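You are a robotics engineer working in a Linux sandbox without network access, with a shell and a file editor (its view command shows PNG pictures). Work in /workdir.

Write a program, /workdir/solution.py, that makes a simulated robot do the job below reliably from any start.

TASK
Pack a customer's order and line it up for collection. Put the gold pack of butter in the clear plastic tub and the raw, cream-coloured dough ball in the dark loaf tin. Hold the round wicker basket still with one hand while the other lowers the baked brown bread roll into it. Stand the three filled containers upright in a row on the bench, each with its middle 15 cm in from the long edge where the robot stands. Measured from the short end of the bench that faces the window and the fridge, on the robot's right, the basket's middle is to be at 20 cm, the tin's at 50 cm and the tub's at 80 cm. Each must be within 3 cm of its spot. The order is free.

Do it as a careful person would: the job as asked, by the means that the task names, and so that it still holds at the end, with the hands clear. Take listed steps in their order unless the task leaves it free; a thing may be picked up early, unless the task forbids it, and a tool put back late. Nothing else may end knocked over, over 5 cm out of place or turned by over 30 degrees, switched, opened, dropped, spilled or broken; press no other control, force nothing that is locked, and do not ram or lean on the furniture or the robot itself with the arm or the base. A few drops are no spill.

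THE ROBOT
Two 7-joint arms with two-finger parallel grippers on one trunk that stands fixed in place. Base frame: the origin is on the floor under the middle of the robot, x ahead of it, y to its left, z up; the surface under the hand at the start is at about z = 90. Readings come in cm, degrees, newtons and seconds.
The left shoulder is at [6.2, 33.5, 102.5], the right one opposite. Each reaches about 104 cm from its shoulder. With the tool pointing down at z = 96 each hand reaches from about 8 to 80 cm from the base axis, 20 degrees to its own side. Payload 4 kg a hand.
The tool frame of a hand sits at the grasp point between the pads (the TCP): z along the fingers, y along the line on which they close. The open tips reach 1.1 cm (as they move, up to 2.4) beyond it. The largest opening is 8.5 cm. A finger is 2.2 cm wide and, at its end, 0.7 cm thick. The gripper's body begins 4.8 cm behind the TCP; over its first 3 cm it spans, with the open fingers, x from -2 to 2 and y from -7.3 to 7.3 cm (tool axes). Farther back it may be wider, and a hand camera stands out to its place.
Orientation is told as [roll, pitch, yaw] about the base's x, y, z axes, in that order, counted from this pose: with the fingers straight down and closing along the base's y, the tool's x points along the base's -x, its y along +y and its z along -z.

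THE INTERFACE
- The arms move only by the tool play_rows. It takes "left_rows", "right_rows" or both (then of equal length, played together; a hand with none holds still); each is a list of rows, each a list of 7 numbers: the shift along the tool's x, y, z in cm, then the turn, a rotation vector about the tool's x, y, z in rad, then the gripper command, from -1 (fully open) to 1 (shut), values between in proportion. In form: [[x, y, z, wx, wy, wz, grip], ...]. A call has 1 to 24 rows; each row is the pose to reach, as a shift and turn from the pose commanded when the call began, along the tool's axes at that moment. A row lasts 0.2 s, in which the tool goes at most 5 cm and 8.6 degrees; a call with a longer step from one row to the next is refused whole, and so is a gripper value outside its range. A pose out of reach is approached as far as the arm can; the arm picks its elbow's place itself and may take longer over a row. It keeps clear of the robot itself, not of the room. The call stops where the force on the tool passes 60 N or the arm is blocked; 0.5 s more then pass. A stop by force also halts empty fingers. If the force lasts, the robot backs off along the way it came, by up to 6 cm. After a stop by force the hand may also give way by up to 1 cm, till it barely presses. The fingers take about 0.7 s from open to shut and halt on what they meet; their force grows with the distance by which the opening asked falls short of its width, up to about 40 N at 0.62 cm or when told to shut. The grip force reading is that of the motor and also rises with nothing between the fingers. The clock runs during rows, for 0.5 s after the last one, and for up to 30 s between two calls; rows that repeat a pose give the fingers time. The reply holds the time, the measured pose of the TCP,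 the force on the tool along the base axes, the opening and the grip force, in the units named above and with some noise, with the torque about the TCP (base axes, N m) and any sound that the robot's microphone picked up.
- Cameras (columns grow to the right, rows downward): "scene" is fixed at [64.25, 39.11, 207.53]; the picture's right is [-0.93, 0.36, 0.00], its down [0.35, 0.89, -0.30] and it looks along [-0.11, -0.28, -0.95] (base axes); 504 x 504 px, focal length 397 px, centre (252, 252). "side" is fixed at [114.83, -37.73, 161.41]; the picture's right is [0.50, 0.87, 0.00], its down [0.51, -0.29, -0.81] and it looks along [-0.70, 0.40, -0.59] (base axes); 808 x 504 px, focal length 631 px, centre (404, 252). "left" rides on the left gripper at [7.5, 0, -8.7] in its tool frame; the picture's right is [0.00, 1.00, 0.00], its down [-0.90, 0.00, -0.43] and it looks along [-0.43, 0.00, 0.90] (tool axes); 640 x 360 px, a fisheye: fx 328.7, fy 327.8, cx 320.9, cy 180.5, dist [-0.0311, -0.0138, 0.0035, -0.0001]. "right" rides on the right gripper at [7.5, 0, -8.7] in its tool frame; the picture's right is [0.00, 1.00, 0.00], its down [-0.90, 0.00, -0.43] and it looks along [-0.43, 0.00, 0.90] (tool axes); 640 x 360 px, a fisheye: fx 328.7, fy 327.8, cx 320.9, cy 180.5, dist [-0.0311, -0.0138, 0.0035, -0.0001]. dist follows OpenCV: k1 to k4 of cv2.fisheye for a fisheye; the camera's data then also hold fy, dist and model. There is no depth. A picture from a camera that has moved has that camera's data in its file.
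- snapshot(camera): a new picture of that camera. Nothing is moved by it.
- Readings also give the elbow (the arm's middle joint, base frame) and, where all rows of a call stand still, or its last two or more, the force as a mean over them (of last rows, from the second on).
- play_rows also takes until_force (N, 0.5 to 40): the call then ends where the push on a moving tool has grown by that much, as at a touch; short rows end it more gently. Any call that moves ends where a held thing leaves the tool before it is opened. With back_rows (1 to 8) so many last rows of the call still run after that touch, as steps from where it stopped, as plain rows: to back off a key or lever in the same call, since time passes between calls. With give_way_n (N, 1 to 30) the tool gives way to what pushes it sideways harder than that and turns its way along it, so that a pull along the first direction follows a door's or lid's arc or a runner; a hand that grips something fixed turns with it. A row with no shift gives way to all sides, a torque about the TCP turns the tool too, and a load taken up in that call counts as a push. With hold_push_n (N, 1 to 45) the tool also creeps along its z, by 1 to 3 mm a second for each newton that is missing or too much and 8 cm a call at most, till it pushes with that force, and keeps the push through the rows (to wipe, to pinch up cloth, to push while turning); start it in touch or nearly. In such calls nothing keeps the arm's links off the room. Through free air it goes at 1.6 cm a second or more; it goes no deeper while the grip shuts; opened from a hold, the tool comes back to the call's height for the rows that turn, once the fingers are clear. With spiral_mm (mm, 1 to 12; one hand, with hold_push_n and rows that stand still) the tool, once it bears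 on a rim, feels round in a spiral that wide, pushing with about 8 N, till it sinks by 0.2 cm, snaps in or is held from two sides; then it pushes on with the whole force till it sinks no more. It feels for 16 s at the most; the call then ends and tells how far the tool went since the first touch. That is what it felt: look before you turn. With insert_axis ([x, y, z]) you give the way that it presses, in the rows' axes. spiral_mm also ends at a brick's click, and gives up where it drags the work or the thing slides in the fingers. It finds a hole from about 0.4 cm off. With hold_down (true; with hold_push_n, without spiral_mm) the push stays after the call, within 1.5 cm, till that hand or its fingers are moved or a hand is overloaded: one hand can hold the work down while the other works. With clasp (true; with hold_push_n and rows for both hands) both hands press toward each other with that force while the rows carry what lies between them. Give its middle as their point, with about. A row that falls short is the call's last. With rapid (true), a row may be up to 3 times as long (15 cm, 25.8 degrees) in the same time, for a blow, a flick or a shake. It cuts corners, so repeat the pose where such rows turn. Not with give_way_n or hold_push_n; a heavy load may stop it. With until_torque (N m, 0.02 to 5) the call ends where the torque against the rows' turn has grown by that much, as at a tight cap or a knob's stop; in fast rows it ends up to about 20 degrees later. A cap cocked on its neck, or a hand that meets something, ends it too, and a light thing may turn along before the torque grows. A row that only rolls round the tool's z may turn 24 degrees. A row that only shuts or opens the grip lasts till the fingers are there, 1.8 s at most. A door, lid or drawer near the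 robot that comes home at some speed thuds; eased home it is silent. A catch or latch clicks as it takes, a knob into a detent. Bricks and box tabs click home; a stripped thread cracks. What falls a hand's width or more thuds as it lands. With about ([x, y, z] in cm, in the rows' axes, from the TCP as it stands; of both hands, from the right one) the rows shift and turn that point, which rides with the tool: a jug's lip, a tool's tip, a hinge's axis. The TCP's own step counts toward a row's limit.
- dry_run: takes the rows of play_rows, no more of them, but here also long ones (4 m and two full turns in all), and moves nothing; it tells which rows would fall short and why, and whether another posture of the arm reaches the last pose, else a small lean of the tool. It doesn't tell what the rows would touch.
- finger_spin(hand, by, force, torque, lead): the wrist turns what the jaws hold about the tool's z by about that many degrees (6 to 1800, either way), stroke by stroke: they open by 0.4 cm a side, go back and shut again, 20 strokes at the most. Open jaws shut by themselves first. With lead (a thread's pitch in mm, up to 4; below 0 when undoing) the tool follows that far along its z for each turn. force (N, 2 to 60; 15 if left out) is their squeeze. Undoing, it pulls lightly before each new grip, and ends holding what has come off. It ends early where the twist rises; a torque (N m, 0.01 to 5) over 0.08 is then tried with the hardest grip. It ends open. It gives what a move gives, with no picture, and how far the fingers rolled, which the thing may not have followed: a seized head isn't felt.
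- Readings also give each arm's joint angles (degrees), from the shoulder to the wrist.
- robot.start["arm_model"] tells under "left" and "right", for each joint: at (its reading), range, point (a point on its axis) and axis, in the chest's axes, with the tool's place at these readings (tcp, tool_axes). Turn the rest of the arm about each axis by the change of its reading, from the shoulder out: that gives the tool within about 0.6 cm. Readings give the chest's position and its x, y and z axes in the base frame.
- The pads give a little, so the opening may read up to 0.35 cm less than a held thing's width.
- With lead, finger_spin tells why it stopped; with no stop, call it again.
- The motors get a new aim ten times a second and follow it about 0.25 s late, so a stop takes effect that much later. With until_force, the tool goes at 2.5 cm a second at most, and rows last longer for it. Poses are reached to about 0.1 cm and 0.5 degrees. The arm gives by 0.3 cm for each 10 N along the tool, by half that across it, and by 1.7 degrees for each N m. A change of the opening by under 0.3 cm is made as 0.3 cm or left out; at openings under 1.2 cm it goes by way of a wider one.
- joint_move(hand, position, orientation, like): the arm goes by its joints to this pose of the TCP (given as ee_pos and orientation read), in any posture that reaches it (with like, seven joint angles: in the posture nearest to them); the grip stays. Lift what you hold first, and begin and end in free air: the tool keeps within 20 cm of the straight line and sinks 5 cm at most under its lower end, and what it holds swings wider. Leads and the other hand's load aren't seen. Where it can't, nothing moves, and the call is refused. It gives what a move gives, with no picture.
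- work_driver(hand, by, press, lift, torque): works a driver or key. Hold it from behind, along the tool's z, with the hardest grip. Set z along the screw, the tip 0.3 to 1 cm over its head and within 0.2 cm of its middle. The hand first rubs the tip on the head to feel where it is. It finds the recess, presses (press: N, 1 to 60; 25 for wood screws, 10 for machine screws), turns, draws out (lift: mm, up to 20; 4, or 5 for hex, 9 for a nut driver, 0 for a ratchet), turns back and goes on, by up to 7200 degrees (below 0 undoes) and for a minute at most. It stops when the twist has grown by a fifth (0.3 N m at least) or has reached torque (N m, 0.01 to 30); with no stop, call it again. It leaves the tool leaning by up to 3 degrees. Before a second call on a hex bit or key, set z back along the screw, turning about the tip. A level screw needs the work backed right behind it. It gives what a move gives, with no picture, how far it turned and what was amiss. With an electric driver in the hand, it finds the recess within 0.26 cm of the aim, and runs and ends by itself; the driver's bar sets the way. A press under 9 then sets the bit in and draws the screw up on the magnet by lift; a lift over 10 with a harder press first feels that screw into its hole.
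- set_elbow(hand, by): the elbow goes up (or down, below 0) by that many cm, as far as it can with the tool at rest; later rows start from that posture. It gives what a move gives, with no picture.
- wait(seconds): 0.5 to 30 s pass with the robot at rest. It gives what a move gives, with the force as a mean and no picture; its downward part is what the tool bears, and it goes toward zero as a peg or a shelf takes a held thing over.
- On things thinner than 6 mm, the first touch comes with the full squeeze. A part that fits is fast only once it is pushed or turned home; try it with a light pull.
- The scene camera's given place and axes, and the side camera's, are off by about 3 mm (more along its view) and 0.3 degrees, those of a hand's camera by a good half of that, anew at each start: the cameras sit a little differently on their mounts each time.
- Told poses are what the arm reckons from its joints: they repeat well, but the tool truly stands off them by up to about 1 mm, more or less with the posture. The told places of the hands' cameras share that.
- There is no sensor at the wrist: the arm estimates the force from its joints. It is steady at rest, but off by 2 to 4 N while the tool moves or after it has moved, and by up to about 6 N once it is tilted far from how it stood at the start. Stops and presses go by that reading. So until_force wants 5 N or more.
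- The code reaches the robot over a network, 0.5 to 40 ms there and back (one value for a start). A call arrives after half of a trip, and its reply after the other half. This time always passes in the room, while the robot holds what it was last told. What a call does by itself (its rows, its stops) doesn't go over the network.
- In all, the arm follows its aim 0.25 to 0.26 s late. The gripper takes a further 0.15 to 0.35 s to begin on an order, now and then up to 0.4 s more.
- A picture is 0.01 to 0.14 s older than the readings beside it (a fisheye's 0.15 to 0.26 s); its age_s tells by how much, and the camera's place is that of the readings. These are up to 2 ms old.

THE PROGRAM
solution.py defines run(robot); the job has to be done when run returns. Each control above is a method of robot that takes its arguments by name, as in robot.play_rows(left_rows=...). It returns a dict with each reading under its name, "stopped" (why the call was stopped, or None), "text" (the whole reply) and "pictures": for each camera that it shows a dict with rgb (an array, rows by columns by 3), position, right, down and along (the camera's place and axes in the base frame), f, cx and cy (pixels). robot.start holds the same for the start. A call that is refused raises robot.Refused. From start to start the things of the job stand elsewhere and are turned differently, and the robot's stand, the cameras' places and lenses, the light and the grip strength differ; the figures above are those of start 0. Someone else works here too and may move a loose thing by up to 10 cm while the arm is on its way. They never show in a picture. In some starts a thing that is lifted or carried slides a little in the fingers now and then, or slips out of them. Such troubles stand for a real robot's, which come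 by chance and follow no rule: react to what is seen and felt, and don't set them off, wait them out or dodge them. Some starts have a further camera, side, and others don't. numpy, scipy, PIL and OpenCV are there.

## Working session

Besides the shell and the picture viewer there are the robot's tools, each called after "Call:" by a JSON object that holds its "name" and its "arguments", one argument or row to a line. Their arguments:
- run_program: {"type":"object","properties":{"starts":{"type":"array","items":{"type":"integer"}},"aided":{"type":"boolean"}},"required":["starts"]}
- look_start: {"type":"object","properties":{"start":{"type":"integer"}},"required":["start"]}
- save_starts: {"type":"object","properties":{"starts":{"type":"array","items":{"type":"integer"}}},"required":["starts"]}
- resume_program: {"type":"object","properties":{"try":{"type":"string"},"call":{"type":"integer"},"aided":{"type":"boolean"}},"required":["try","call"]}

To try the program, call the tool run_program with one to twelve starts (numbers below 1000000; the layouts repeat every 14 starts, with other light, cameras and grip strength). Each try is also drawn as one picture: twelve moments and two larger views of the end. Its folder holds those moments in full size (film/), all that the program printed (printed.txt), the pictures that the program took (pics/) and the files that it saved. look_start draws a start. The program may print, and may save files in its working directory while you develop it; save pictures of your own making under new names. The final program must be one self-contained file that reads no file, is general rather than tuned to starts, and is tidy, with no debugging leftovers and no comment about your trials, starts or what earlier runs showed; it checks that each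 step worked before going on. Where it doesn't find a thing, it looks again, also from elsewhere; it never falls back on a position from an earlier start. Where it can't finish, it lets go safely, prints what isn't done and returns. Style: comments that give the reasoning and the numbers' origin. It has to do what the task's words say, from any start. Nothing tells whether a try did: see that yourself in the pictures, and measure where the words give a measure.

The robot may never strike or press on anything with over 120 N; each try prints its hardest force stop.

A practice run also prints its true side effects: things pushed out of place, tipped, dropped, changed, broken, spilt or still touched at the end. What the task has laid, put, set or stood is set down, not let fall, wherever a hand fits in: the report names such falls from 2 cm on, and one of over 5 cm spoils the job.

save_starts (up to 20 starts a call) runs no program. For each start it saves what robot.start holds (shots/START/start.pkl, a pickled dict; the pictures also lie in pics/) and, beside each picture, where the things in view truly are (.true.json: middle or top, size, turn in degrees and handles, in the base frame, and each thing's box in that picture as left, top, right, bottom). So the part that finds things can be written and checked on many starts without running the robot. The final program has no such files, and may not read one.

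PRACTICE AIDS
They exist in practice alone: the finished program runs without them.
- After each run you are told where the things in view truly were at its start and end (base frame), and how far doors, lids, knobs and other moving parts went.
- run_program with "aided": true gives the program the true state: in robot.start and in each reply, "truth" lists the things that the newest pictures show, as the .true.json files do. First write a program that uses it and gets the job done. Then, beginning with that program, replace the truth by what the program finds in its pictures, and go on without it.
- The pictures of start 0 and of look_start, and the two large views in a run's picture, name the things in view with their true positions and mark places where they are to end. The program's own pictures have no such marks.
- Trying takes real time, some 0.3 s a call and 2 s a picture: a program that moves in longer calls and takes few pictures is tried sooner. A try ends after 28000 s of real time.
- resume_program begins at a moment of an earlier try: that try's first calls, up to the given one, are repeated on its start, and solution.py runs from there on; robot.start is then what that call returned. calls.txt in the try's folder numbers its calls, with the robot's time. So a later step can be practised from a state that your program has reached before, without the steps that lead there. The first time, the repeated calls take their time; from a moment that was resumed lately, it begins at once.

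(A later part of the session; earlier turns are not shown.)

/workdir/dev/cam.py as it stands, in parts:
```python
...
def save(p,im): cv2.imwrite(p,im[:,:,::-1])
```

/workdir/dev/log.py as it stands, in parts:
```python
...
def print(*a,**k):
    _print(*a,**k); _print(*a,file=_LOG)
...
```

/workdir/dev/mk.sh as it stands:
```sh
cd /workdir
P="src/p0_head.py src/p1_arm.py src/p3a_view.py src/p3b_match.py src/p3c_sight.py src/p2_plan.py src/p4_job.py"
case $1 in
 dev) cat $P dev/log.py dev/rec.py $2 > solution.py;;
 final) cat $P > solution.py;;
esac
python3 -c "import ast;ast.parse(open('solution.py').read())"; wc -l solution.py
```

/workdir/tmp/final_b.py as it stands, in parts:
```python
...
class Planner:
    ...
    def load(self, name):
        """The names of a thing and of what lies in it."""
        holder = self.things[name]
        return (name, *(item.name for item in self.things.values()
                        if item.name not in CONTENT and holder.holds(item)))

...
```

View /workdir/tmp/a.png

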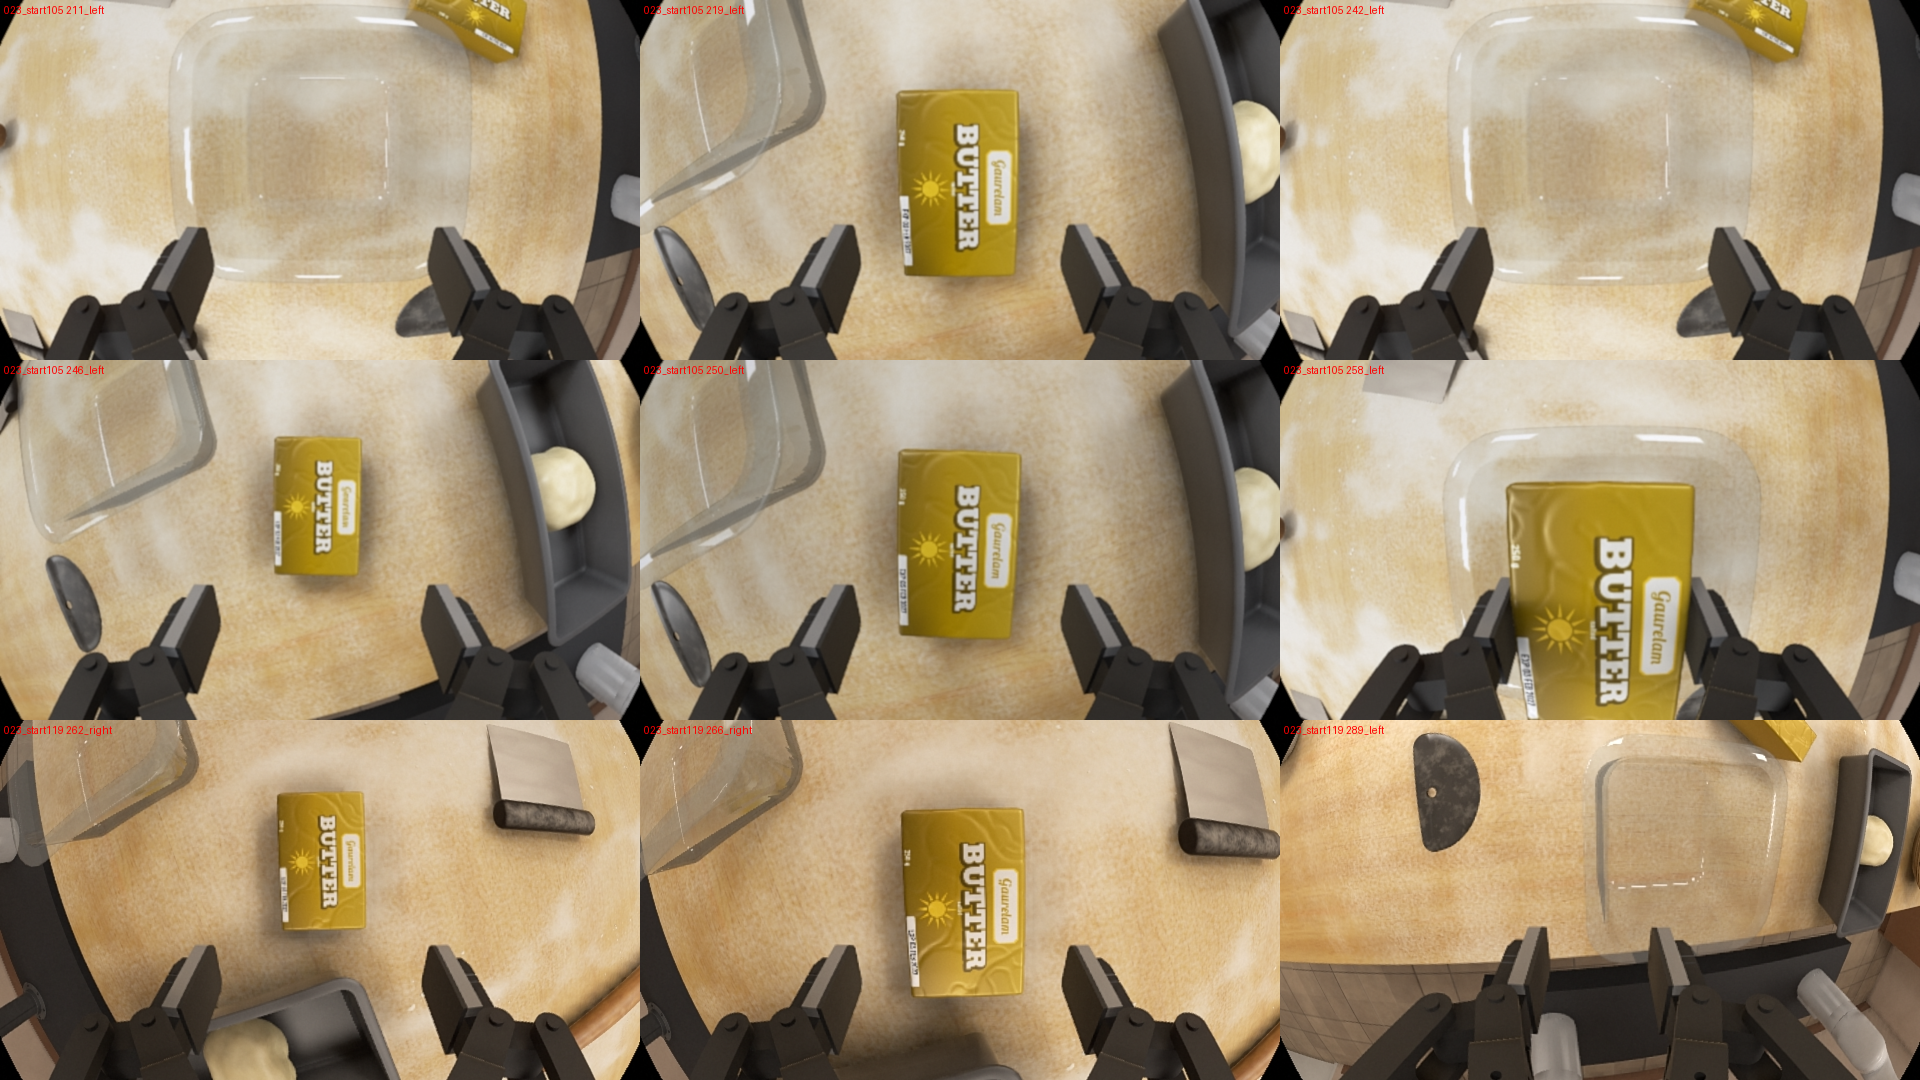

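Call:
{"name": "run_program", "arguments": {
  "starts": [115,116,117,118,120,121,122,123,124,125,126,127]
}}

```text
start 115: the program ran to its end; ended at 1558 s after 1185 calls; force stops 0; side effects: none; picture: runs/024_start115/film.png
truly, at the start (base frame, cm): butter pack middle [42.2, 19.0, 92.0], turned 111.0 degrees; dough tub middle [64.5, 31.5, 95.0], turned -92.0 degrees; bench top top [96.0, 48.0, 90.0], turned 180.0 degrees; dough ball middle [78.2, -12.9, 92.1]; loaf tin middle [52.0, -2.9, 93.5], turned 180.0 degrees; proving basket middle [61.0, -20.4, 93.2], turned -4.0 degrees; bread roll middle [37.7, -34.2, 92.3]
truly, at the end (base frame, cm): butter pack middle [45.2, 23.9, 92.4], turned -179.0 degrees; dough tub middle [45.2, 23.8, 95.0], turned -90.0 degrees; bench top top [96.0, 48.0, 90.0], turned 180.0 degrees; dough ball middle [75.0, -11.6, 92.2]; loaf tin middle [45.2, -5.9, 93.5], turned 180.0 degrees; proving basket middle [45.3, -35.7, 93.2], turned -2.0 degrees; bread roll middle [45.4, -35.9, 92.9]; bowl scraper middle [50.0, 44.7, 90.2], turned 180.0 degrees
Trying anew: stopped in row 7 (right hand): the held thing left the tool; the commanded pose is now the measured one.
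Trying anew: the dough is not to be seen where it was.
Trying anew: the dough is not to be seen where it was.
Trying anew: the dough is not to be seen where it was.
Trying anew: the dough is not to be seen where it was.
Trying anew: the tin is not to be seen where it was.
Trying anew: the dough is not to be seen where it was.
Trying anew: the dough is not to be seen where it was.
Trying anew: the dough is not to be seen where it was.
Trying anew: the dough is not to be seen where it was.
Trying anew: the dough is not to be seen where it was.
Trying anew: the dough is not to be seen where it was.
Trying anew: the dough is not to be seen where it was.
Trying anew: the dough is not to be seen where it was.
Trying anew: the dough is not to be seen where it was.
Trying anew: the dough is not to be seen where it was.
Trying anew: the dough is not to be seen where it was.
Trying anew: the dough is not to be seen where it was.
Trying anew: the dough is not to be seen where it was.
Trying anew: the dough is not to be seen where it was.
Trying anew: the dough is not to be seen where it was.
Trying anew: the dough is not to be seen where it was.
Trying anew: the tin is not to be seen where it was.
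Trying anew: the dough is not to be seen where it was.
Trying anew: the dough is not to be seen where it was.
Not done: the dough is not in the tin.

start 116: the program ran to its end; ended at 340 s after 249 calls; force stops 0; side effects: none; picture: runs/024_start116/film.png
truly, at the start (base frame, cm): butter pack middle [45.4, 35.1, 92.0], turned 135.0 degrees; dough tub middle [66.2, 26.2, 95.0], turned -4.0 degrees; bench top top [96.0, 48.0, 90.0], turned -180.0 degrees; dough ball middle [78.2, -12.9, 92.1]; loaf tin middle [54.8, -1.1, 93.5], turned -180.0 degrees; proving basket middle [57.4, -25.2, 93.2], turned 167.0 degrees; bread roll middle [36.1, -39.9, 92.3]
truly, at the end (base frame, cm): butter pack middle [45.0, 24.0, 92.4], turned 91.0 degrees; dough tub middle [45.0, 23.9, 95.0], turned 0.0 degrees; bench top top [96.0, 48.0, 90.0], turned -180.0 degrees; dough ball middle [44.8, -5.8, 92.7]; loaf tin middle [45.0, -5.6, 93.5], turned -180.0 degrees; proving basket middle [45.3, -36.3, 93.2], turned 156.0 degrees; bread roll middle [46.0, -36.2, 92.9]; bowl scraper middle [50.0, 44.7, 90.2], turned -180.0 degrees

start 117: the program ran to its end; ended at 354 s after 262 calls; force stops 0; side effects: none; picture: runs/024_start117/film.png
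truly, at the start (base frame, cm): butter pack middle [46.0, 49.4, 92.0], turned -6.0 degrees; dough tub middle [70.4, 24.5, 95.0], turned 67.0 degrees; dough ball middle [83.2, -17.9, 92.1]; loaf tin middle [53.7, -0.3, 93.5], turned 180.0 degrees; proving basket middle [62.3, -31.4, 93.2], turned -164.0 degrees; bread roll middle [40.0, -46.6, 92.3]; bowl scraper middle [55.0, 39.7, 90.2], turned 180.0 degrees
truly, at the end (base frame, cm): butter pack middle [50.2, 19.3, 92.4], turned 0.0 degrees; dough tub middle [50.1, 19.3, 95.0], turned 90.0 degrees; dough ball middle [49.8, -10.9, 92.7]; loaf tin middle [50.1, -11.0, 93.5], turned 180.0 degrees; proving basket middle [49.3, -40.7, 93.2], turned -168.0 degrees; bread roll middle [49.2, -40.8, 92.9]; bowl scraper middle [55.0, 39.7, 90.2], turned 180.0 degrees
truly, parts that move: kitchen scale tare button slides from 0 (shut) to 2 (open) mm: -0 at the start, -0 to -0 on the way, -0 at the end
Trying anew: the tub stands otherwise than was planned for.

start 118: the program ran to its end; ended at 341 s after 246 calls; force stops 0; side effects: none; picture: runs/024_start118/film.png
truly, at the start (base frame, cm): butter pack middle [43.1, 29.0, 92.0], turned 138.0 degrees; dough tub middle [67.0, 22.0, 95.0], turned 180.0 degrees; dough ball middle [78.2, -12.9, 92.1]; loaf tin middle [56.0, -7.5, 93.5], turned 180.0 degrees; proving basket middle [64.6, -39.0, 93.2], turned 74.0 degrees; bread roll middle [37.1, -41.1, 92.3]
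truly, at the end (base frame, cm): butter pack middle [45.6, 24.4, 92.4], turned 89.0 degrees; dough tub middle [45.4, 24.5, 95.0], turned 179.0 degrees; bench top top [96.0, 48.0, 90.0], turned 180.0 degrees; dough ball middle [45.3, -5.9, 92.7]; loaf tin middle [45.0, -5.9, 93.5], turned 180.0 degrees; proving basket middle [45.3, -35.5, 93.2], turned 78.0 degrees; bread roll middle [44.8, -35.8, 92.9]; bowl scraper middle [50.0, 44.7, 90.2], turned 180.0 degrees

start 120: the program ran to its end; ended at 361 s after 256 calls; force stops 0; side effects: none; picture: runs/024_start120/film.png
truly, at the start (base frame, cm): butter pack middle [64.1, 34.6, 92.0], turned 179.0 degrees; dough tub middle [62.0, 22.0, 95.0], turned 180.0 degrees; bench top top [91.0, 48.0, 90.0], turned 180.0 degrees; dough ball middle [73.2, -12.9, 92.1]; loaf tin middle [44.7, 0.8, 93.5], turned 180.0 degrees; proving basket middle [55.2, -18.0, 93.2], turned -165.0 degrees; bread roll middle [37.0, -24.6, 92.3]; bowl scraper middle [45.0, 44.7, 90.2], turned 180.0 degrees; ramekin middle [58.0, 69.0, 92.3], turned 180.0 degrees; kitchen scale tare button middle [53.9, 84.5, 91.9], slid to -0.0 (shut 0.0, open 0.2)
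truly, at the end (base frame, cm): butter pack middle [39.9, 23.6, 92.4], turned 86.0 degrees; dough tub middle [40.0, 23.8, 95.0], turned -180.0 degrees; bench top top [91.0, 48.0, 90.0], turned 180.0 degrees; dough ball middle [40.4, -5.8, 92.7]; loaf tin middle [40.4, -5.8, 93.5], turned 180.0 degrees; proving basket middle [40.2, -35.4, 93.2], turned -156.0 degrees; bread roll middle [40.4, -35.9, 92.9]; bowl scraper middle [45.0, 44.7, 90.2], turned 180.0 degrees
truly, parts that move: kitchen scale tare button slides from 0 (shut) to 2 (open) mm: -0 at the start, -0 to -0 on the way, -0 at the end

start 121: the program ran to its end; ended at 353 s after 260 calls; force stops 0; side effects: none; picture: runs/024_start121/film.png
truly, at the start (base frame, cm): butter pack middle [63.5, 41.4, 92.0], turned 144.0 degrees; dough tub middle [67.2, 23.1, 95.0], turned -99.0 degrees; dough ball middle [78.2, -17.9, 92.1]; loaf tin middle [56.8, -7.2, 93.5], turned 180.0 degrees; proving basket middle [61.1, -28.1, 93.2], turned 90.0 degrees; bread roll middle [40.3, -32.3, 92.3]
truly, at the end (base frame, cm): butter pack middle [45.3, 19.4, 92.4], turned 179.0 degrees; dough tub middle [45.2, 19.4, 95.0], turned -89.0 degrees; dough ball middle [44.8, -10.5, 92.7]; loaf tin middle [44.9, -10.6, 93.5], turned -180.0 degrees; proving basket middle [45.2, -40.4, 93.2], turned 93.0 degrees; bread roll middle [45.2, -40.7, 92.9]; bowl scraper middle [50.0, 39.7, 90.2], turned 180.0 degrees
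Trying anew: the tub stands otherwise than was planned for.

start 122: the program ran to its end; ended at 1337 s after 1004 calls; force stops 0; side effects: none; picture: runs/024_start122/film.png
truly, at the start (base frame, cm): butter pack middle [30.6, 15.9, 92.0], turned -123.0 degrees; dough tub middle [63.8, 30.4, 95.0], turned -44.0 degrees; bench top top [91.0, 48.0, 90.0], turned 180.0 degrees; dough ball middle [73.2, -12.9, 92.1]; loaf tin middle [48.0, -7.2, 93.5], turned 180.0 degrees; proving basket middle [57.0, -28.0, 93.2], turned 180.0 degrees; bread roll middle [36.1, -32.4, 92.3]; bowl scraper middle [45.0, 44.7, 90.2], turned 180.0 degrees
truly, at the end (base frame, cm): butter pack middle [40.6, 24.3, 92.4], turned -90.0 degrees; dough tub middle [40.0, 24.2, 95.0], turned 0.0 degrees; bench top top [91.0, 48.0, 90.0], turned 180.0 degrees; dough ball middle [39.7, -6.1, 92.7]; loaf tin middle [39.9, -6.0, 93.5], turned 180.0 degrees; proving basket middle [39.4, -36.1, 93.2], turned -179.0 degrees; bread roll middle [39.4, -36.4, 92.9]; bowl scraper middle [45.0, 44.7, 90.2], turned 180.0 degrees
Trying anew: stopped in row 7 (right hand): the held thing left the tool; the commanded pose is now the measured one.
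Trying anew: the dough is not to be seen where it was.
Trying anew: the dough is not to be seen where it was.
Trying anew: the dough is not to be seen where it was.
Trying anew: the dough is not to be seen where it was.
Trying anew: the dough is not to be seen where it was.
Trying anew: the dough is not to be seen where it was.
Trying anew: the dough is not to be seen where it was.
Trying anew: the dough is not to be seen where it was.
Trying anew: the dough is not to be seen where it was.
Trying anew: the dough is not to be seen where it was.
Trying anew: the dough is not to be seen where it was.
Trying anew: the dough is not to be seen where it was.
Trying anew: the dough is not to be seen where it was.
Trying anew: the dough is not to be seen where it was.
Trying anew: the dough is not to be seen where it was.
Trying anew: the dough is not to be seen where it was.
Trying anew: the dough is not to be seen where it was.

start 123: the program ran to its end; ended at 348 s after 250 calls; force stops 0; side effects: none; picture: runs/024_start123/film.png
truly, at the start (base frame, cm): butter pack middle [30.8, 17.4, 92.0], turned 68.0 degrees; dough tub middle [66.3, 30.5, 95.0], turned 130.0 degrees; bench top top [91.0, 48.0, 90.0], turned 180.0 degrees; dough ball middle [73.2, -12.9, 92.1]; loaf tin middle [51.0, -6.4, 93.5], turned 180.0 degrees; proving basket middle [54.9, -27.9, 93.2], turned 107.0 degrees; bread roll middle [32.2, -26.2, 92.3]
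truly, at the end (base frame, cm): butter pack middle [40.1, 24.4, 92.4], turned 1.0 degrees; dough tub middle [40.1, 24.4, 95.0], turned 90.0 degrees; bench top top [91.0, 48.0, 90.0], turned 180.0 degrees; dough ball middle [40.0, -5.8, 92.7]; loaf tin middle [39.9, -5.9, 93.5], turned 180.0 degrees; proving basket middle [39.1, -35.8, 93.2], turned 104.0 degrees; bread roll middle [39.6, -35.6, 92.9]; bowl scraper middle [45.0, 44.7, 90.2], turned 180.0 degrees

start 124: the program ran to its end; ended at 622 s after 472 calls; force stops 0; side effects: none; picture: runs/024_start124/film.png
truly, at the start (base frame, cm): butter pack middle [33.4, 25.2, 92.0], turned -99.0 degrees; dough tub middle [62.0, 27.0, 95.0], turned 180.0 degrees; dough ball middle [73.2, -7.9, 92.1]; loaf tin middle [46.2, 4.3, 93.5], turned 180.0 degrees; proving basket middle [55.2, -28.8, 93.2], turned 86.0 degrees; bread roll middle [49.5, -8.8, 92.3]
truly, at the end (base frame, cm): butter pack middle [40.2, 29.4, 92.4], turned -90.0 degrees; dough tub middle [40.2, 29.1, 95.0], turned 180.0 degrees; bench top top [91.0, 53.0, 90.0], turned 180.0 degrees; dough ball middle [40.6, -0.5, 92.7]; loaf tin middle [40.3, -0.6, 93.5], turned 180.0 degrees; proving basket middle [39.9, -30.8, 93.2], turned 87.0 degrees; bread roll middle [39.8, -30.8, 92.9]; bowl scraper middle [45.0, 49.7, 90.2], turned 180.0 degrees
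Trying anew: the fingers didn't close on the tin.
Trying anew: stopped in row 5 (left hand): the held thing left the tool; the commanded pose is now the measured one.
Trying anew: stopped in row 6 (left hand): the held thing left the tool; the commanded pose is now the measured one.
Trying anew: stopped in row 8 (left hand): the held thing left the tool; the commanded pose is now the measured one.
Trying anew: stopped in row 4 (left hand): the held thing left the tool; the commanded pose is now the measured one.

start 125: the program ran to its end; ended at 341 s after 247 calls; force stops 0; side effects: none; picture: runs/024_start125/film.png
truly, at the start (base frame, cm): butter pack middle [51.9, 28.0, 92.0], turned 113.0 degrees; dough tub middle [67.0, 22.0, 95.0], turned 180.0 degrees; dough ball middle [78.2, -12.9, 92.1]; loaf tin middle [57.1, -17.8, 93.5], turned 180.0 degrees; proving basket middle [60.0, -37.7, 93.2], turned 88.0 degrees; bread roll middle [38.4, -37.3, 92.3]
truly, at the end (base frame, cm): butter pack middle [45.6, 24.2, 92.4], turned 90.0 degrees; dough tub middle [45.2, 24.2, 95.0], turned 180.0 degrees; dough ball middle [46.2, -5.4, 92.7]; loaf tin middle [46.1, -5.3, 93.5], turned -180.0 degrees; proving basket middle [44.5, -35.9, 93.2], turned 88.0 degrees; bread roll middle [44.6, -35.5, 92.9]; bowl scraper middle [50.0, 44.7, 90.2], turned 180.0 degrees

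start 126: the program ran to its end; ended at 1068 s after 757 calls; force stops 0; side effects: none; picture: runs/024_start126/film.png
truly, at the start (base frame, cm): butter pack middle [47.1, 59.6, 92.0], turned 167.0 degrees; dough tub middle [63.3, 31.8, 95.0], turned -91.0 degrees; bench top top [91.0, 53.0, 90.0], turned 180.0 degrees; dough ball middle [73.2, -7.9, 92.1]; loaf tin middle [52.5, -2.7, 93.5], turned 180.0 degrees; proving basket middle [57.0, -23.0, 93.2], turned 180.0 degrees; bread roll middle [39.7, -31.1, 92.3]
truly, at the end (base frame, cm): butter pack middle [39.9, 29.2, 92.4], turned -180.0 degrees; dough tub middle [40.0, 29.2, 95.0], turned -90.0 degrees; bench top top [91.0, 53.0, 90.0], turned 180.0 degrees; dough ball middle [69.3, -4.3, 92.5]; loaf tin middle [40.1, -0.6, 93.5], turned -180.0 degrees; proving basket middle [39.5, -30.4, 93.2], turned -179.0 degrees; bread roll middle [39.9, -30.2, 92.9]; bowl scraper middle [45.0, 49.7, 90.2], turned 180.0 degrees
truly, parts that move: kitchen scale tare button slides from 0 (shut) to 2 (open) mm: -0 at the start, -0 to -0 on the way, -0 at the end
Trying anew: stopped in row 3 (left hand): the held thing left the tool; the commanded pose is now the measured one.
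Trying anew: the dough is not to be seen where it was.
Trying anew: the dough is not to be seen where it was.
Trying anew: the dough is not to be seen where it was.
Trying anew: the dough is not to be seen where it was.
Trying anew: there is no room to take the dough as planned.
Trying anew: the dough is not to be seen where it was.
Trying anew: the dough is not to be seen where it was.
Trying anew: stopped in row 7 (left hand): the held thing left the tool; the commanded pose is now the measured one.
Trying anew: the dough is not to be seen where it was.
Trying anew: the dough didn't come along.
Not done: the dough is not in the tin.
Not done: the dough is not to be seen.

start 127: the program ran to its end; ended at 380 s after 268 calls; force stops 0; side effects: none; picture: runs/024_start127/film.png
truly, at the start (base frame, cm): butter pack middle [42.6, 50.6, 92.0], turned 84.0 degrees; dough tub middle [62.5, 22.4, 95.0], turned 106.0 degrees; bench top top [91.0, 43.0, 90.0], turned -180.0 degrees; dough ball middle [73.2, -17.9, 92.1]; loaf tin middle [46.9, -9.8, 93.5], turned -180.0 degrees; proving basket middle [55.3, -33.4, 93.2], turned 91.0 degrees; bread roll middle [36.6, -34.2, 92.3]; bowl scraper middle [45.0, 39.7, 90.2], turned -180.0 degrees
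truly, at the end (base frame, cm): butter pack middle [40.3, 18.9, 92.4], turned -2.0 degrees; dough tub middle [40.2, 19.3, 95.0], turned 90.0 degrees; bench top top [91.0, 43.0, 90.0], turned -180.0 degrees; dough ball middle [40.1, -10.7, 92.6]; loaf tin middle [40.2, -10.8, 93.5], turned -180.0 degrees; proving basket middle [40.4, -40.9, 93.2], turned 90.0 degrees; bread roll middle [40.4, -41.0, 92.9]; bowl scraper middle [45.0, 39.7, 90.2], turned -180.0 degrees
Trying anew: the basket stands otherwise than was planned for.
```

```bash
cd /workdir; cat > dev/sheet.py <<'E'
import sys,json,glob,os,numpy as np
from PIL import Image, ImageDraw
def sheet(items,out='/workdir/tmp/a.png',cols=3,size=(640,360)):
    ims=[]
    for r,n in items:
        im=Image.open(f'/workdir/runs/{r}/pics/{n}.png').convert('RGB'); im.thumbnail(size); ImageDraw.Draw(im).text((4,4),r+' '+n,fill=(255,0,0)); ims.append(im)
    W=Image.new('RGB',(size[0]*cols,size[1]*((len(ims)+cols-1)//cols)))
    for i,im in enumerate(ims): W.paste(im,(size[0]*(i%cols),size[1]*(i//cols)))
    W.save(out)
def hand(r):
    out=[]
    for f in sorted(glob.glob(f'/workdir/runs/{r}/pics/*t.json'),key=lambda f:int(os.path.basename(f).split('_')[0])):
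        j=json.load(open(f)); out.append((os.path.basename(f)[:-5],np.array(j['position']),np.array(j['along'])))
    return out
def near(r,xy,within=14,zmax=122):
    return [n for n,p,a in hand(r) if p[2]<zmax and np.hypot(*((p+a*(92-p[2])/a[2])[:2]-xy))<within]
E
cd dev; python3 - <<'E'
from sheet import *
for r,xy in (('024_start115',(76,-12)),('024_start122',(72,-12)),('024_start124',(73,-8)),('024_start126',(71,-6))):
    print(r,near(r,np.array(xy)))
E
```

```text
024_start115 ['025_right', '149_right', '153_right', '182_right', '214_right', '229_right', '271_right', '313_left', '387_right', '427_right', '466_right', '508_right', '547_left', '587_right', '628_left', '668_right', '707_left', '747_left', '751_left', '793_right', '834_right', '876_right', '880_right', '920_right', '960_left', '1000_right', '1076_right', '1117_right']
024_start122 ['025_right', '150_right', '154_right', '184_right', '216_right', '230_right', '270_right', '354_right', '436_right', '523_right', '564_right', '604_right', '608_right', '653_right', '695_left', '734_left', '775_right', '779_right', '821_right', '863_left', '867_left', '900_right', '918_right']
024_start124 ['025_right', '177_left', '181_left']
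024_start126 ['033_right', '159_left', '163_left', '191_left', '222_right', '237_right', '269_right', '283_left', '287_left', '329_left', '370_left', '411_left', '450_left', '494_left', '536_right', '549_left', '553_left', '593_right', '597_right']
```

```bash
cd /workdir/dev; python3 - <<'E'
from sheet import *
a,b,c='024_start115','024_start122','024_start126'
sheet([(a,'153_right'),(a,'182_right'),(a,'229_right'),(a,'313_left'),(b,'154_right'),(b,'184_right'),(b,'230_right'),(b,'867_left'),(c,'163_left'),(c,'191_left'),(c,'287_left'),(c,'597_right')],cols=4,size=(480,270))
E
```

```text
(no output)
```

View /workdir/tmp/a.png

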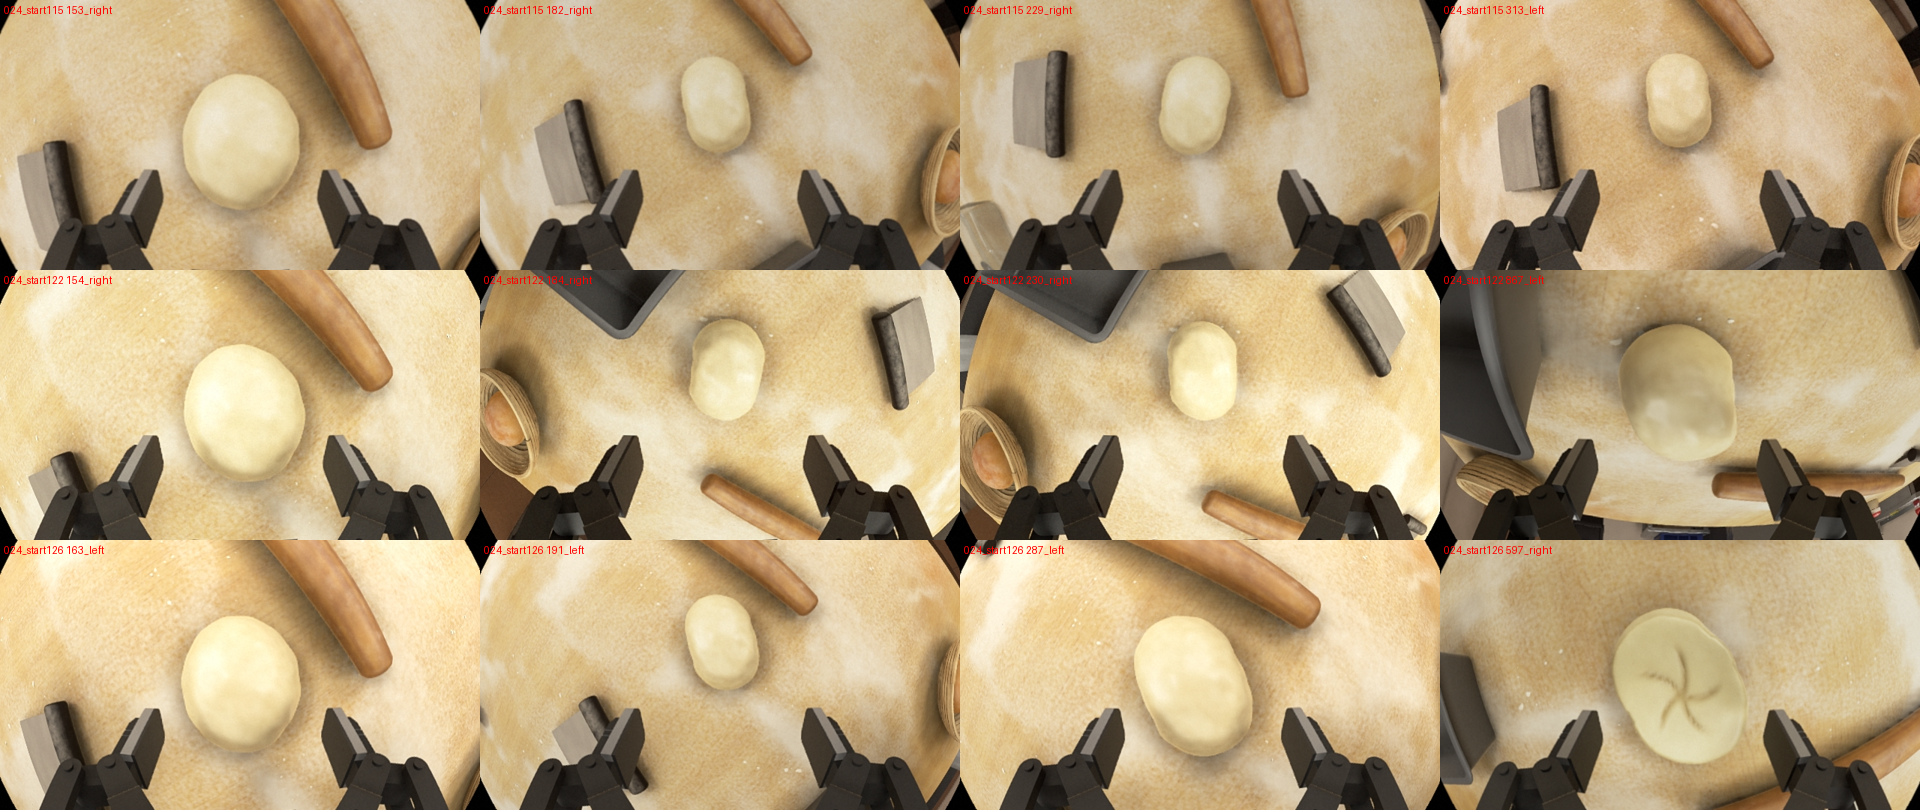

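```bash
cd /workdir/dev; python3 - <<'E'
from sheet import *
r='024_start124'
print([(n,np.round(p).astype(int).tolist()) for n,p,a in hand(r) if p[2]<119])
E
cat log.py rec.py; cat dg.py
```

```text
[('037_right', [54, -45, 117]), ('041_right', [55, -43, 110]), ('052_left', [49, 8, 111]), ('056_left', [49, 4, 102]), ('071_left', [52, -10, 110]), ('090_right', [54, -45, 117]), ('094_right', [56, -44, 110]), ('108_right', [40, -47, 117]), ('121_left', [54, 18, 117]), ('125_left', [54, 16, 110]), ('146_left', [50, 9, 117]), ('150_left', [50, 7, 110]), ('163_left', [48, 13, 117]), ('173_left', [40, 2, 117]), ('177_left', [71, -7, 117]), ('181_left', [74, -9, 109]), ('190_left', [40, -4, 113]), ('198_left', [41, 2, 117]), ('209_left', [62, 34, 116]), ('213_left', [34, 33, 116]), ('217_left', [34, 33, 109]), ('242_left', [62, 35, 116]), ('246_left', [40, 33, 116]), ('250_left', [39, 33, 109]), ('300_left', [62, 20, 116]), ('304_left', [37, 18, 116]), ('308_left', [37, 18, 109]), ('356_left', [62, 31, 117]), ('360_left', [39, 30, 117]), ('364_left', [39, 31, 110]), ('413_left', [62, 16, 115]), ('417_left', [35, 15, 114]), ('421_left', [36, 16, 108]), ('429_left', [62, 18, 114]), ('437_left', [62, 16, 115]), ('452_left', [52, 35, 114])]
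_LOG=open('log.txt','w',buffering=1)
_print=print
def print(*a,**k):
    _print(*a,**k); _print(*a,file=_LOG)
def note(*a): _print(*a,file=_LOG)
def _desc(st):
    f=lambda a,p:'(%.0f %.0f y%.0f l%.0f)'%(p.at[0],p.at[1],a.yaw_and_lean(p)[0],np.degrees(np.linalg.norm(a.yaw_and_lean(p)[1])))
    return '%s %s%s %s>%s m%.1f'%(st.arm.name[0],st.thing.name,'>'+st.into.name if st.into else '',f(st.arm,st.pick),f(st.arm,st.place),st.merit)+(' hold'+f(st.helper,st.hold) if st.helper else '')
_carry=Job.carry
def _c(s,step):
    note('STEP',_desc(step)); _carry(s,step)
Job.carry=_c
_play=Arm.play
def _p(s,steps,**o):
    r=_play(s,steps,**o)
    note('  .',s.reply['time'],s.name[0],len(steps),s.read('ee_pos'),'F',s.read('wrist_force'),'o',s.read('opening'),s.read('finger_force'),'J',[round(j) for j in s.read('joint angles')],o or '',r or '',[(k,v) for k,v in s.reply.items() if 'sound' in k or 'heard' in k] or '')
    return r
Arm.play=_p
import pickle, time as _t
_N=[0]; _TRUTH={}
_NAMES={'butter pack':'butter','dough tub':'tub','dough ball':'dough','loaf tin':'tin','proving basket':'basket','bread roll':'roll'}
class _Spy:
    def __init__(s,r): s.__dict__['r']=r
    def __getattr__(s,k): return getattr(s.r,k)
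    def snapshot(s,**k):
        x=s.r.snapshot(**k)
        for t in x.get('truth') or []:
            if t['name'] in _NAMES: _TRUTH[_NAMES[t['name']]]=t
        return x
def run(robot): Job(_Spy(robot)).run()
_views=Sight.views
def _v(s,cameras,load=None):
    V=_views(s,cameras,load)
    for v,c in zip(V,cameras):
        _N[0]+=1; v.tag='%03d%s'%(_N[0],c[:2]); p=dict(v.camera); p['png']=cv2.imencode('.jpg',p.pop('rgb'),[1,97])[1]
        pickle.dump(dict(truth=list(_TRUTH.values()),pic=p,cam=c,load=load,things={k:(t.x,t.y,t.yaw,t.foot,t.stance) for k,t in s.things.items()},
            arms={a.name:(a.pose.at,a.pose.axes,a.read('opening'),a.read('elbow')) for a in s.arms}),open('d%03d.pkl'%_N[0],'wb'))
    note('  look',[v.tag for v in V]); return V
Sight.views=_v
_track=Sight.track
def _tr(s,views,name,everywhere):
    p=s.things.get(name); t0=_t.process_time(); _track(s,views,name,everywhere); t=s.things.get(name)
    if t is None: note('    %s NONE'%name); return
    moved=p is not None and t.apart(p)>1.2
    note('    %s%s %s %.1f %.1f y%.0f d%.1f sure %.2f %s%s %.1fs'%(name,t.stance,'ok' if name in s.sighted else 'UNSEEN',t.x,t.y,t.yaw,t.apart(p) if p else 0,sureness(best_views(views,t),t),[v.tag for v in s.evidence[name]],(' MOVED' if moved else '')+(' err %.1f %.1f z%.1f'%(t.x-_TRUTH[name]['centre'][0],t.y-_TRUTH[name]['centre'][1],_TRUTH[name]['centre'][2]) if name in _TRUTH else ''),_t.process_time()-t0))
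Sight.track=_tr
_re=Arm.raise_elbow
def _e(s):
    a=s.read('elbow'); p=s.pose.at; _re(s); note('  elbow',a,s.read('elbow'),'model',s.balls(s.pose,1)[0][-8].round(1),'tool moved',(s.pose.at-p).round(2),s.reply['text'][:150].replace('\n',' '))
Arm.raise_elbow=_e
_run=Job.run
def _r(s):
    _run(s); b=s.sight.bench; note('BENCH',b.corner,b.yaw,s.sight.fixed); note('END',{k:(round(t.x,1),round(t.y,1)) for k,t in s.sight.things.items()},'cpu %.0f'%_t.process_time())
Job.run=_r
import glob,re,sys
for r in sorted(sum((glob.glob('/workdir/runs/%s_*'%p) for p in sys.argv[1:]),[])):
    try: L=open(r+'/log.txt').read().split('\n')
    except: continue
    idx=[i for i,l in enumerate(L) if l.startswith('STEP') and 'dough>tin' in l]
    z=[l for l in L if l.strip().startswith('dough ok') and ' err ' in l]
    for i in idx:
        f=[]
        for l in L[i+1:]:
            if l.startswith('STEP'): break
            if 'until_force' in l:
                m=re.search(r'\[([^\]]*)\] F \[([^\]]*)\] o (\S+) (\S+)',l); f.append('z%s F[%s] ff%s %s'%(m[1].split()[2],m[2],m[4],'STOP' if 'stopped' in l else ''))
        print(r[-11:],L[i][17:],'|',f[1:],re.search(r'err.* z\S+',z[-1])[0] if z else '')
```

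View /workdir/runs/024_start124/film.png

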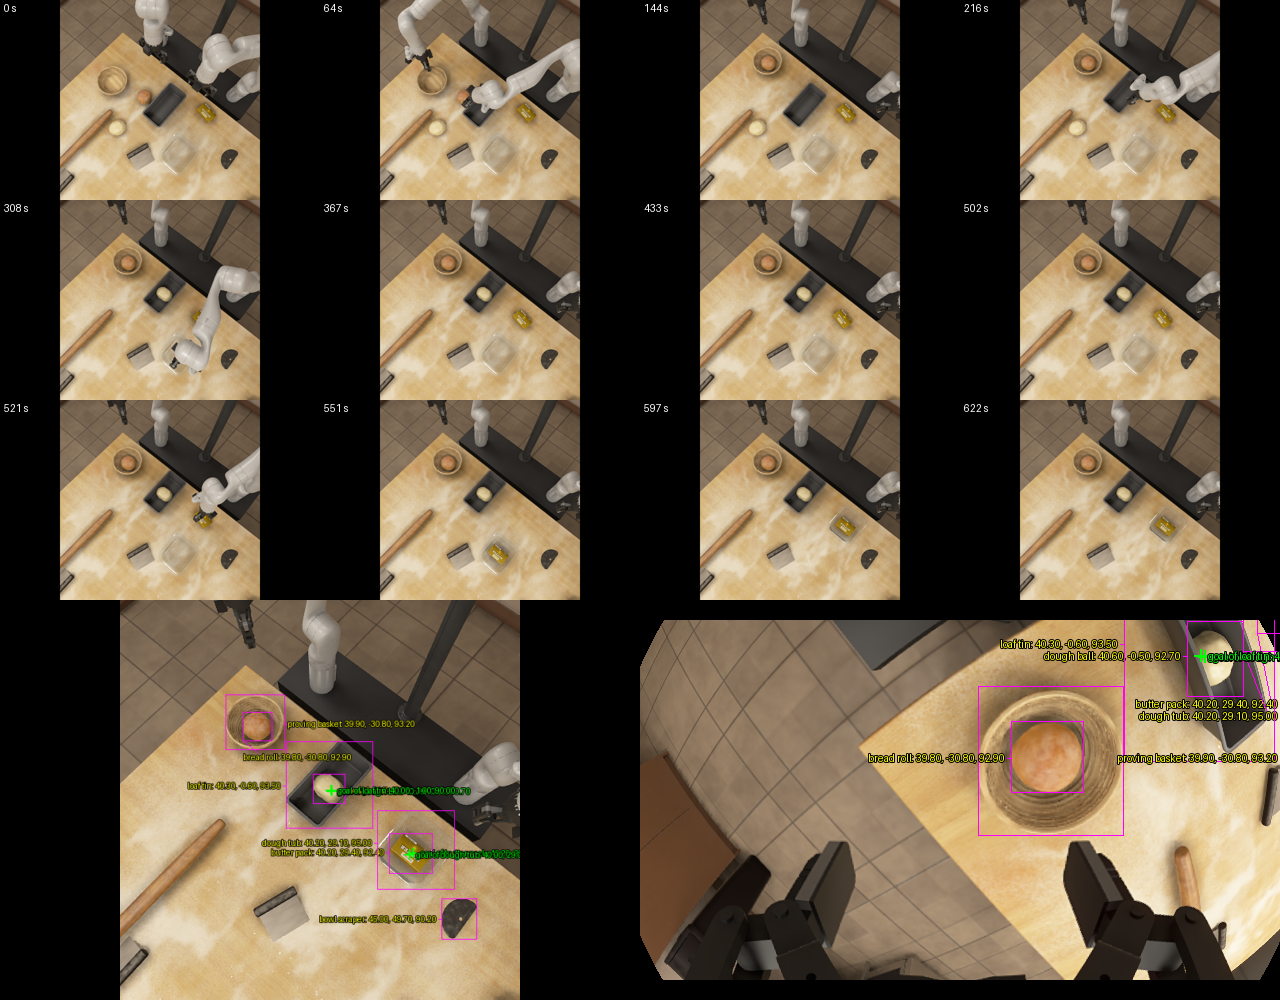

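```bash
cd /workdir; sh dev/mk.sh dev
```

```text
1584 solution.py
```

Call:
{"name": "run_program", "arguments": {
  "starts": [124,105,126],
  "aided": true
}}

```text
start 124: the program ran to its end; ended at 326 s after 246 calls; force stops 0; side effects: none; picture: runs/025_start124/film.png
truly, at the start (base frame, cm): butter pack middle [33.4, 25.2, 92.0], turned -99.0 degrees; dough tub middle [62.0, 27.0, 95.0], turned 180.0 degrees; dough ball middle [73.2, -7.9, 92.1]; loaf tin middle [46.2, 4.3, 93.5], turned 180.0 degrees; proving basket middle [55.2, -28.8, 93.2], turned 86.0 degrees; bread roll middle [49.5, -8.8, 92.3]
truly, at the end (base frame, cm): butter pack middle [40.0, 29.2, 92.4], turned -91.0 degrees; dough tub middle [39.9, 29.1, 95.0], turned -180.0 degrees; bench top top [91.0, 53.0, 90.0], turned 180.0 degrees; dough ball middle [40.4, -0.4, 92.7]; loaf tin middle [40.1, -0.5, 93.5], turned 180.0 degrees; proving basket middle [39.3, -30.9, 93.2], turned 82.0 degrees; bread roll middle [39.4, -30.9, 92.9]; bowl scraper middle [45.0, 49.7, 90.2], turned 180.0 degrees

start 105: the program ran to its end; ended at 401 s after 293 calls; force stops 0; side effects: none; picture: runs/025_start105/film.png
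truly, at the start (base frame, cm): butter pack middle [55.4, 11.1, 92.0], turned 161.0 degrees; dough tub middle [72.0, 17.0, 95.0], turned 180.0 degrees; bench top top [101.0, 43.0, 90.0], turned 180.0 degrees; dough ball middle [83.2, -17.9, 92.1]; loaf tin middle [57.9, -13.4, 93.5], turned 180.0 degrees; proving basket middle [67.4, -44.3, 93.2], turned 22.0 degrees; bread roll middle [41.3, -28.2, 92.3]
truly, at the end (base frame, cm): butter pack middle [50.3, 19.7, 92.4], turned 91.0 degrees; dough tub middle [50.2, 19.8, 95.0], turned -180.0 degrees; bench top top [101.0, 43.0, 90.0], turned 180.0 degrees; dough ball middle [50.3, -10.7, 92.7]; loaf tin middle [50.4, -10.4, 93.5], turned 180.0 degrees; proving basket middle [50.8, -40.8, 93.2], turned 13.0 degrees; bread roll middle [49.9, -40.1, 93.0]; bowl scraper middle [55.0, 39.7, 90.2], turned 180.0 degrees
Trying anew: the tin stands otherwise than was planned for.

start 126: the program ran to its end; ended at 342 s after 251 calls; force stops 0; side effects: none; picture: runs/025_start126/film.png
truly, at the start (base frame, cm): butter pack middle [47.1, 59.6, 92.0], turned 167.0 degrees; dough tub middle [63.3, 31.8, 95.0], turned -91.0 degrees; bench top top [91.0, 53.0, 90.0], turned 180.0 degrees; dough ball middle [73.2, -7.9, 92.1]; loaf tin middle [52.5, -2.7, 93.5], turned 180.0 degrees; proving basket middle [57.0, -23.0, 93.2], turned 180.0 degrees; bread roll middle [39.7, -31.1, 92.3]
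truly, at the end (base frame, cm): butter pack middle [40.2, 29.1, 92.4], turned -179.0 degrees; dough tub middle [40.1, 29.2, 95.0], turned -90.0 degrees; bench top top [91.0, 53.0, 90.0], turned 180.0 degrees; dough ball middle [40.0, -0.5, 92.7]; loaf tin middle [40.1, -0.7, 93.5], turned 180.0 degrees; proving basket middle [39.6, -30.4, 93.2], turned -179.0 degrees; bread roll middle [39.9, -30.3, 92.9]; bowl scraper middle [45.0, 49.7, 90.2], turned 180.0 degrees
truly, parts that move: kitchen scale tare button slides from 0 (shut) to 2 (open) mm: -0 at the start, -0 to -0 on the way, -0 at the end
```

```bash
cd /workdir; f(){ awk -v pat="$2" '/^STEP/{p=($0~pat)} p' runs/$1/log.txt | grep -v "^    \|look" | sed 's/ J \[[^]]*\]//' | cut -c1-190; }; f 025_start124 'butter>tub'; f 025_start126 'dough>tin'; echo; grep -B7 -A4 "left the tool" runs/011_start59/log.txt | grep -v "^    \|look" | sed 's/ J \[[^]]*\]//' | cut -c1-170 | head -16;  grep -B7 -A4 "left the tool" runs/021_start86/log.txt | grep -v "^    \|look" | sed 's/ J \[[^]]*\]//' | cut -c1-170 | head -16
```

```text
STEP l butter>tub (33 25 y82 l0)>(62 27 y89 l0) m7.1
  . 220.6 l 11 [62.0, 26.87, 107.6] F [-1.2, -0.9, 0.1] o 8.52 0.0   
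  . 224.2 l 9 [33.36, 24.89, 106.88] F [-0.8, -1.2, -0.7] o 8.04 0.1   
  . 226.8 l 4 [33.59, 24.98, 99.86] F [-1.0, 0.3, -0.3] o 8.04 0.1   
  . 229.7 l 1 [33.5, 24.92, 99.93] F [-1.1, 0.1, 0.2] o 8.04 0.0   
  . 232.6 l 7 [33.44, 24.95, 93.87] F [-0.2, 0.4, 0.0] o 8.04 0.0 {'until_force': 8.0}  
  . 234.7 l 6 [33.43, 24.95, 93.88] F [-1.1, 0.5, 0.1] o 6.19 11.3   
  . 237.0 l 9 [33.47, 24.93, 106.18] F [-0.1, -0.8, -3.8] o 6.19 11.3   
  . 239.9 l 12 [62.22, 26.85, 105.94] F [-1.2, -0.2, -1.9] o 6.19 11.0   
  . 242.0 l 1 [62.15, 26.81, 106.04] F [-0.6, -0.5, -1.7] o 6.19 11.3   
  . 247.2 l 13 [62.14, 26.86, 94.41] F [-0.4, 0.0, -3.4] o 6.19 11.2 {'until_force': 8.0}  
  . 249.1 l 6 [62.13, 26.87, 94.38] F [-0.2, -0.7, -1.1] o 6.77 0.0   
  . 250.8 l 6 [62.15, 26.84, 106.04] F [-0.7, -0.7, 0.0] o 6.77 0.0   
  . 251.5 l 1 [62.2, 26.89, 107.57] F [0.1, -1.3, -0.6] o 6.77 0.1   
  . 255.7 l 11 [29.85, 36.79, 121.53] F [-1.5, -1.2, -0.4] o 8.52 0.1   
STEP l dough>tin (74 -8 y138 l24)>(40 -1 y90 l24) m5.7
  . 204.1 l 12 [40.21, 5.16, 105.92] F [-1.3, -0.5, 0.3] o 8.53 0.1   
  . 208.0 l 10 [68.91, -4.05, 106.01] F [-1.2, -0.3, -1.2] o 8.53 0.0   
  . 211.1 l 5 [71.71, -6.73, 97.47] F [-0.6, -1.1, -0.7] o 8.53 0.1   
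  . 214.0 l 1 [71.58, -6.65, 97.46] F [1.4, -1.4, -0.8] o 8.53 0.2   
  . 216.9 l 7 [73.45, -8.2, 91.88] F [-2.2, 1.0, 1.1] o 8.53 0.1 {'until_force': 6.0}  
  . 219.1 l 6 [73.27, -8.07, 92.64] F [-1.0, -0.1, -2.3] o 6.15 3.7   
  . 221.0 l 7 [73.19, -8.03, 101.9] F [2.4, 0.2, -4.4] o 6.09 1.4   
  . 224.3 l 14 [40.04, -0.62, 101.98] F [0.8, -1.5, -2.2] o 6.09 1.5   
  . 226.3 l 1 [40.0, -0.53, 101.91] F [0.5, -2.7, -2.8] o 6.09 1.4   
  . 230.1 l 10 [39.98, -0.55, 93.77] F [-0.8, -0.2, -1.2] o 6.09 2.2 {'until_force': 6.0}  
  . 232.4 l 6 [40.02, -0.47, 93.78] F [-1.0, -0.8, -0.3] o 8.53 0.1   
  . 234.4 l 7 [40.02, 4.94, 105.98] F [-1.0, 0.4, -1.6] o 8.53 0.0   
  . 235.2 l 1 [40.0, 5.06, 106.08] F [-0.5, -0.1, -2.1] o 8.53 0.1   
  . 240.1 l 12 [30.2, 37.07, 121.24] F [-1.0, -1.4, -0.5] o 8.53 0.0   

  . 158.7 r 12 [29.92, -37.04, 121.51] F [-0.9, 1.5, -1.6] o 8.47 0.1   
STEP l butter>tub (42 19 y111 l0)>(64 32 y178 l0) m6.7
  . 163.8 l 21 [64.48, 31.43, 107.48] F [-2.8, 0.8, 0.3] o 8.51 0.0   
  . 166.3 l 10 [42.24, 19.01, 106.83] F [-1.0, 0.4, -1.2] o 7.84 0.0   
  . 167.7 l 4 [42.14, 18.99, 99.84] F [-2.4, -2.1, 0.1] o 7.84 0.1   
  . 170.6 l 7 [42.22, 19.02, 93.88] F [-2.5, -0.5, 0.2] o 7.84 0.0 {'until_force': 8.0}  
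  . 172.7 l 6 [42.2, 19.0, 94.0] F [-2.1, -0.7, 0.3] o 6.22 17.9   
  . 175.0 l 8 [42.21, 18.97, 105.32] F [-1.2, -0.6, 1.4] o 5.81 0.0  stopped in row 8 (left hand): the held thing left the tool; the commanded pose is now the measured on
Trying anew: stopped in row 8 (left hand): the held thing left the tool; the commanded pose is now the measured one.
  . 176.9 l 6 [42.21, 18.97, 105.32] F [-1.2, -0.6, 1.4] o 6.81 0.1   
  . 179.6 l 11 [29.95, 37.02, 121.5] F [-2.0, 1.9, -1.0] o 8.47 0.1   
STEP l butter>tub (42 19 y111 l0)>(64 32 y178 l0) m6.7
  . 184.3 l 21 [64.49, 31.61, 107.3] F [-1.7, 0.7, 0.1] o 8.47 0.1   
  . 259.7 r 7 [83.21, -12.87, 91.98] F [-0.9, -0.3, 1.5] o 8.53 0.1 {'until_force': 6.0}  
  . 262.7 r 6 [82.79, -12.66, 92.67] F [-0.9, -1.2, 3.0] o 6.12 4.2   
  . 265.4 r 7 [82.91, -12.5, 101.85] F [-1.6, -0.3, -1.2] o 6.03 1.7   
  . 269.6 r 18 [50.21, -6.34, 101.84] F [-0.5, -0.6, -4.3] o 6.03 1.1   
  . 271.9 r 1 [50.18, -6.31, 101.86] F [-0.6, 0.4, -4.6] o 6.03 1.2   
  . 273.3 r 9 [50.23, -6.3, 99.42] F [-0.2, 0.7, -2.2] o 5.96 0.1 {'until_force': 6.0} stopped in row 3 (right hand): the held thing left the tool; the commanded pose is 
Trying anew: stopped in row 3 (right hand): the held thing left the tool; the commanded pose is now the measured one.
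  . 281.8 r 6 [50.23, -6.3, 99.42] F [-0.5, 0.7, -2.1] o 8.53 0.1   
  . 283.3 r 4 [50.34, -9.25, 106.02] F [-0.9, -0.2, -1.6] o 8.53 0.0   
  . 286.2 r 12 [29.96, -37.0, 121.5] F [-0.4, -1.5, -2.3] o 8.53 0.1   
```

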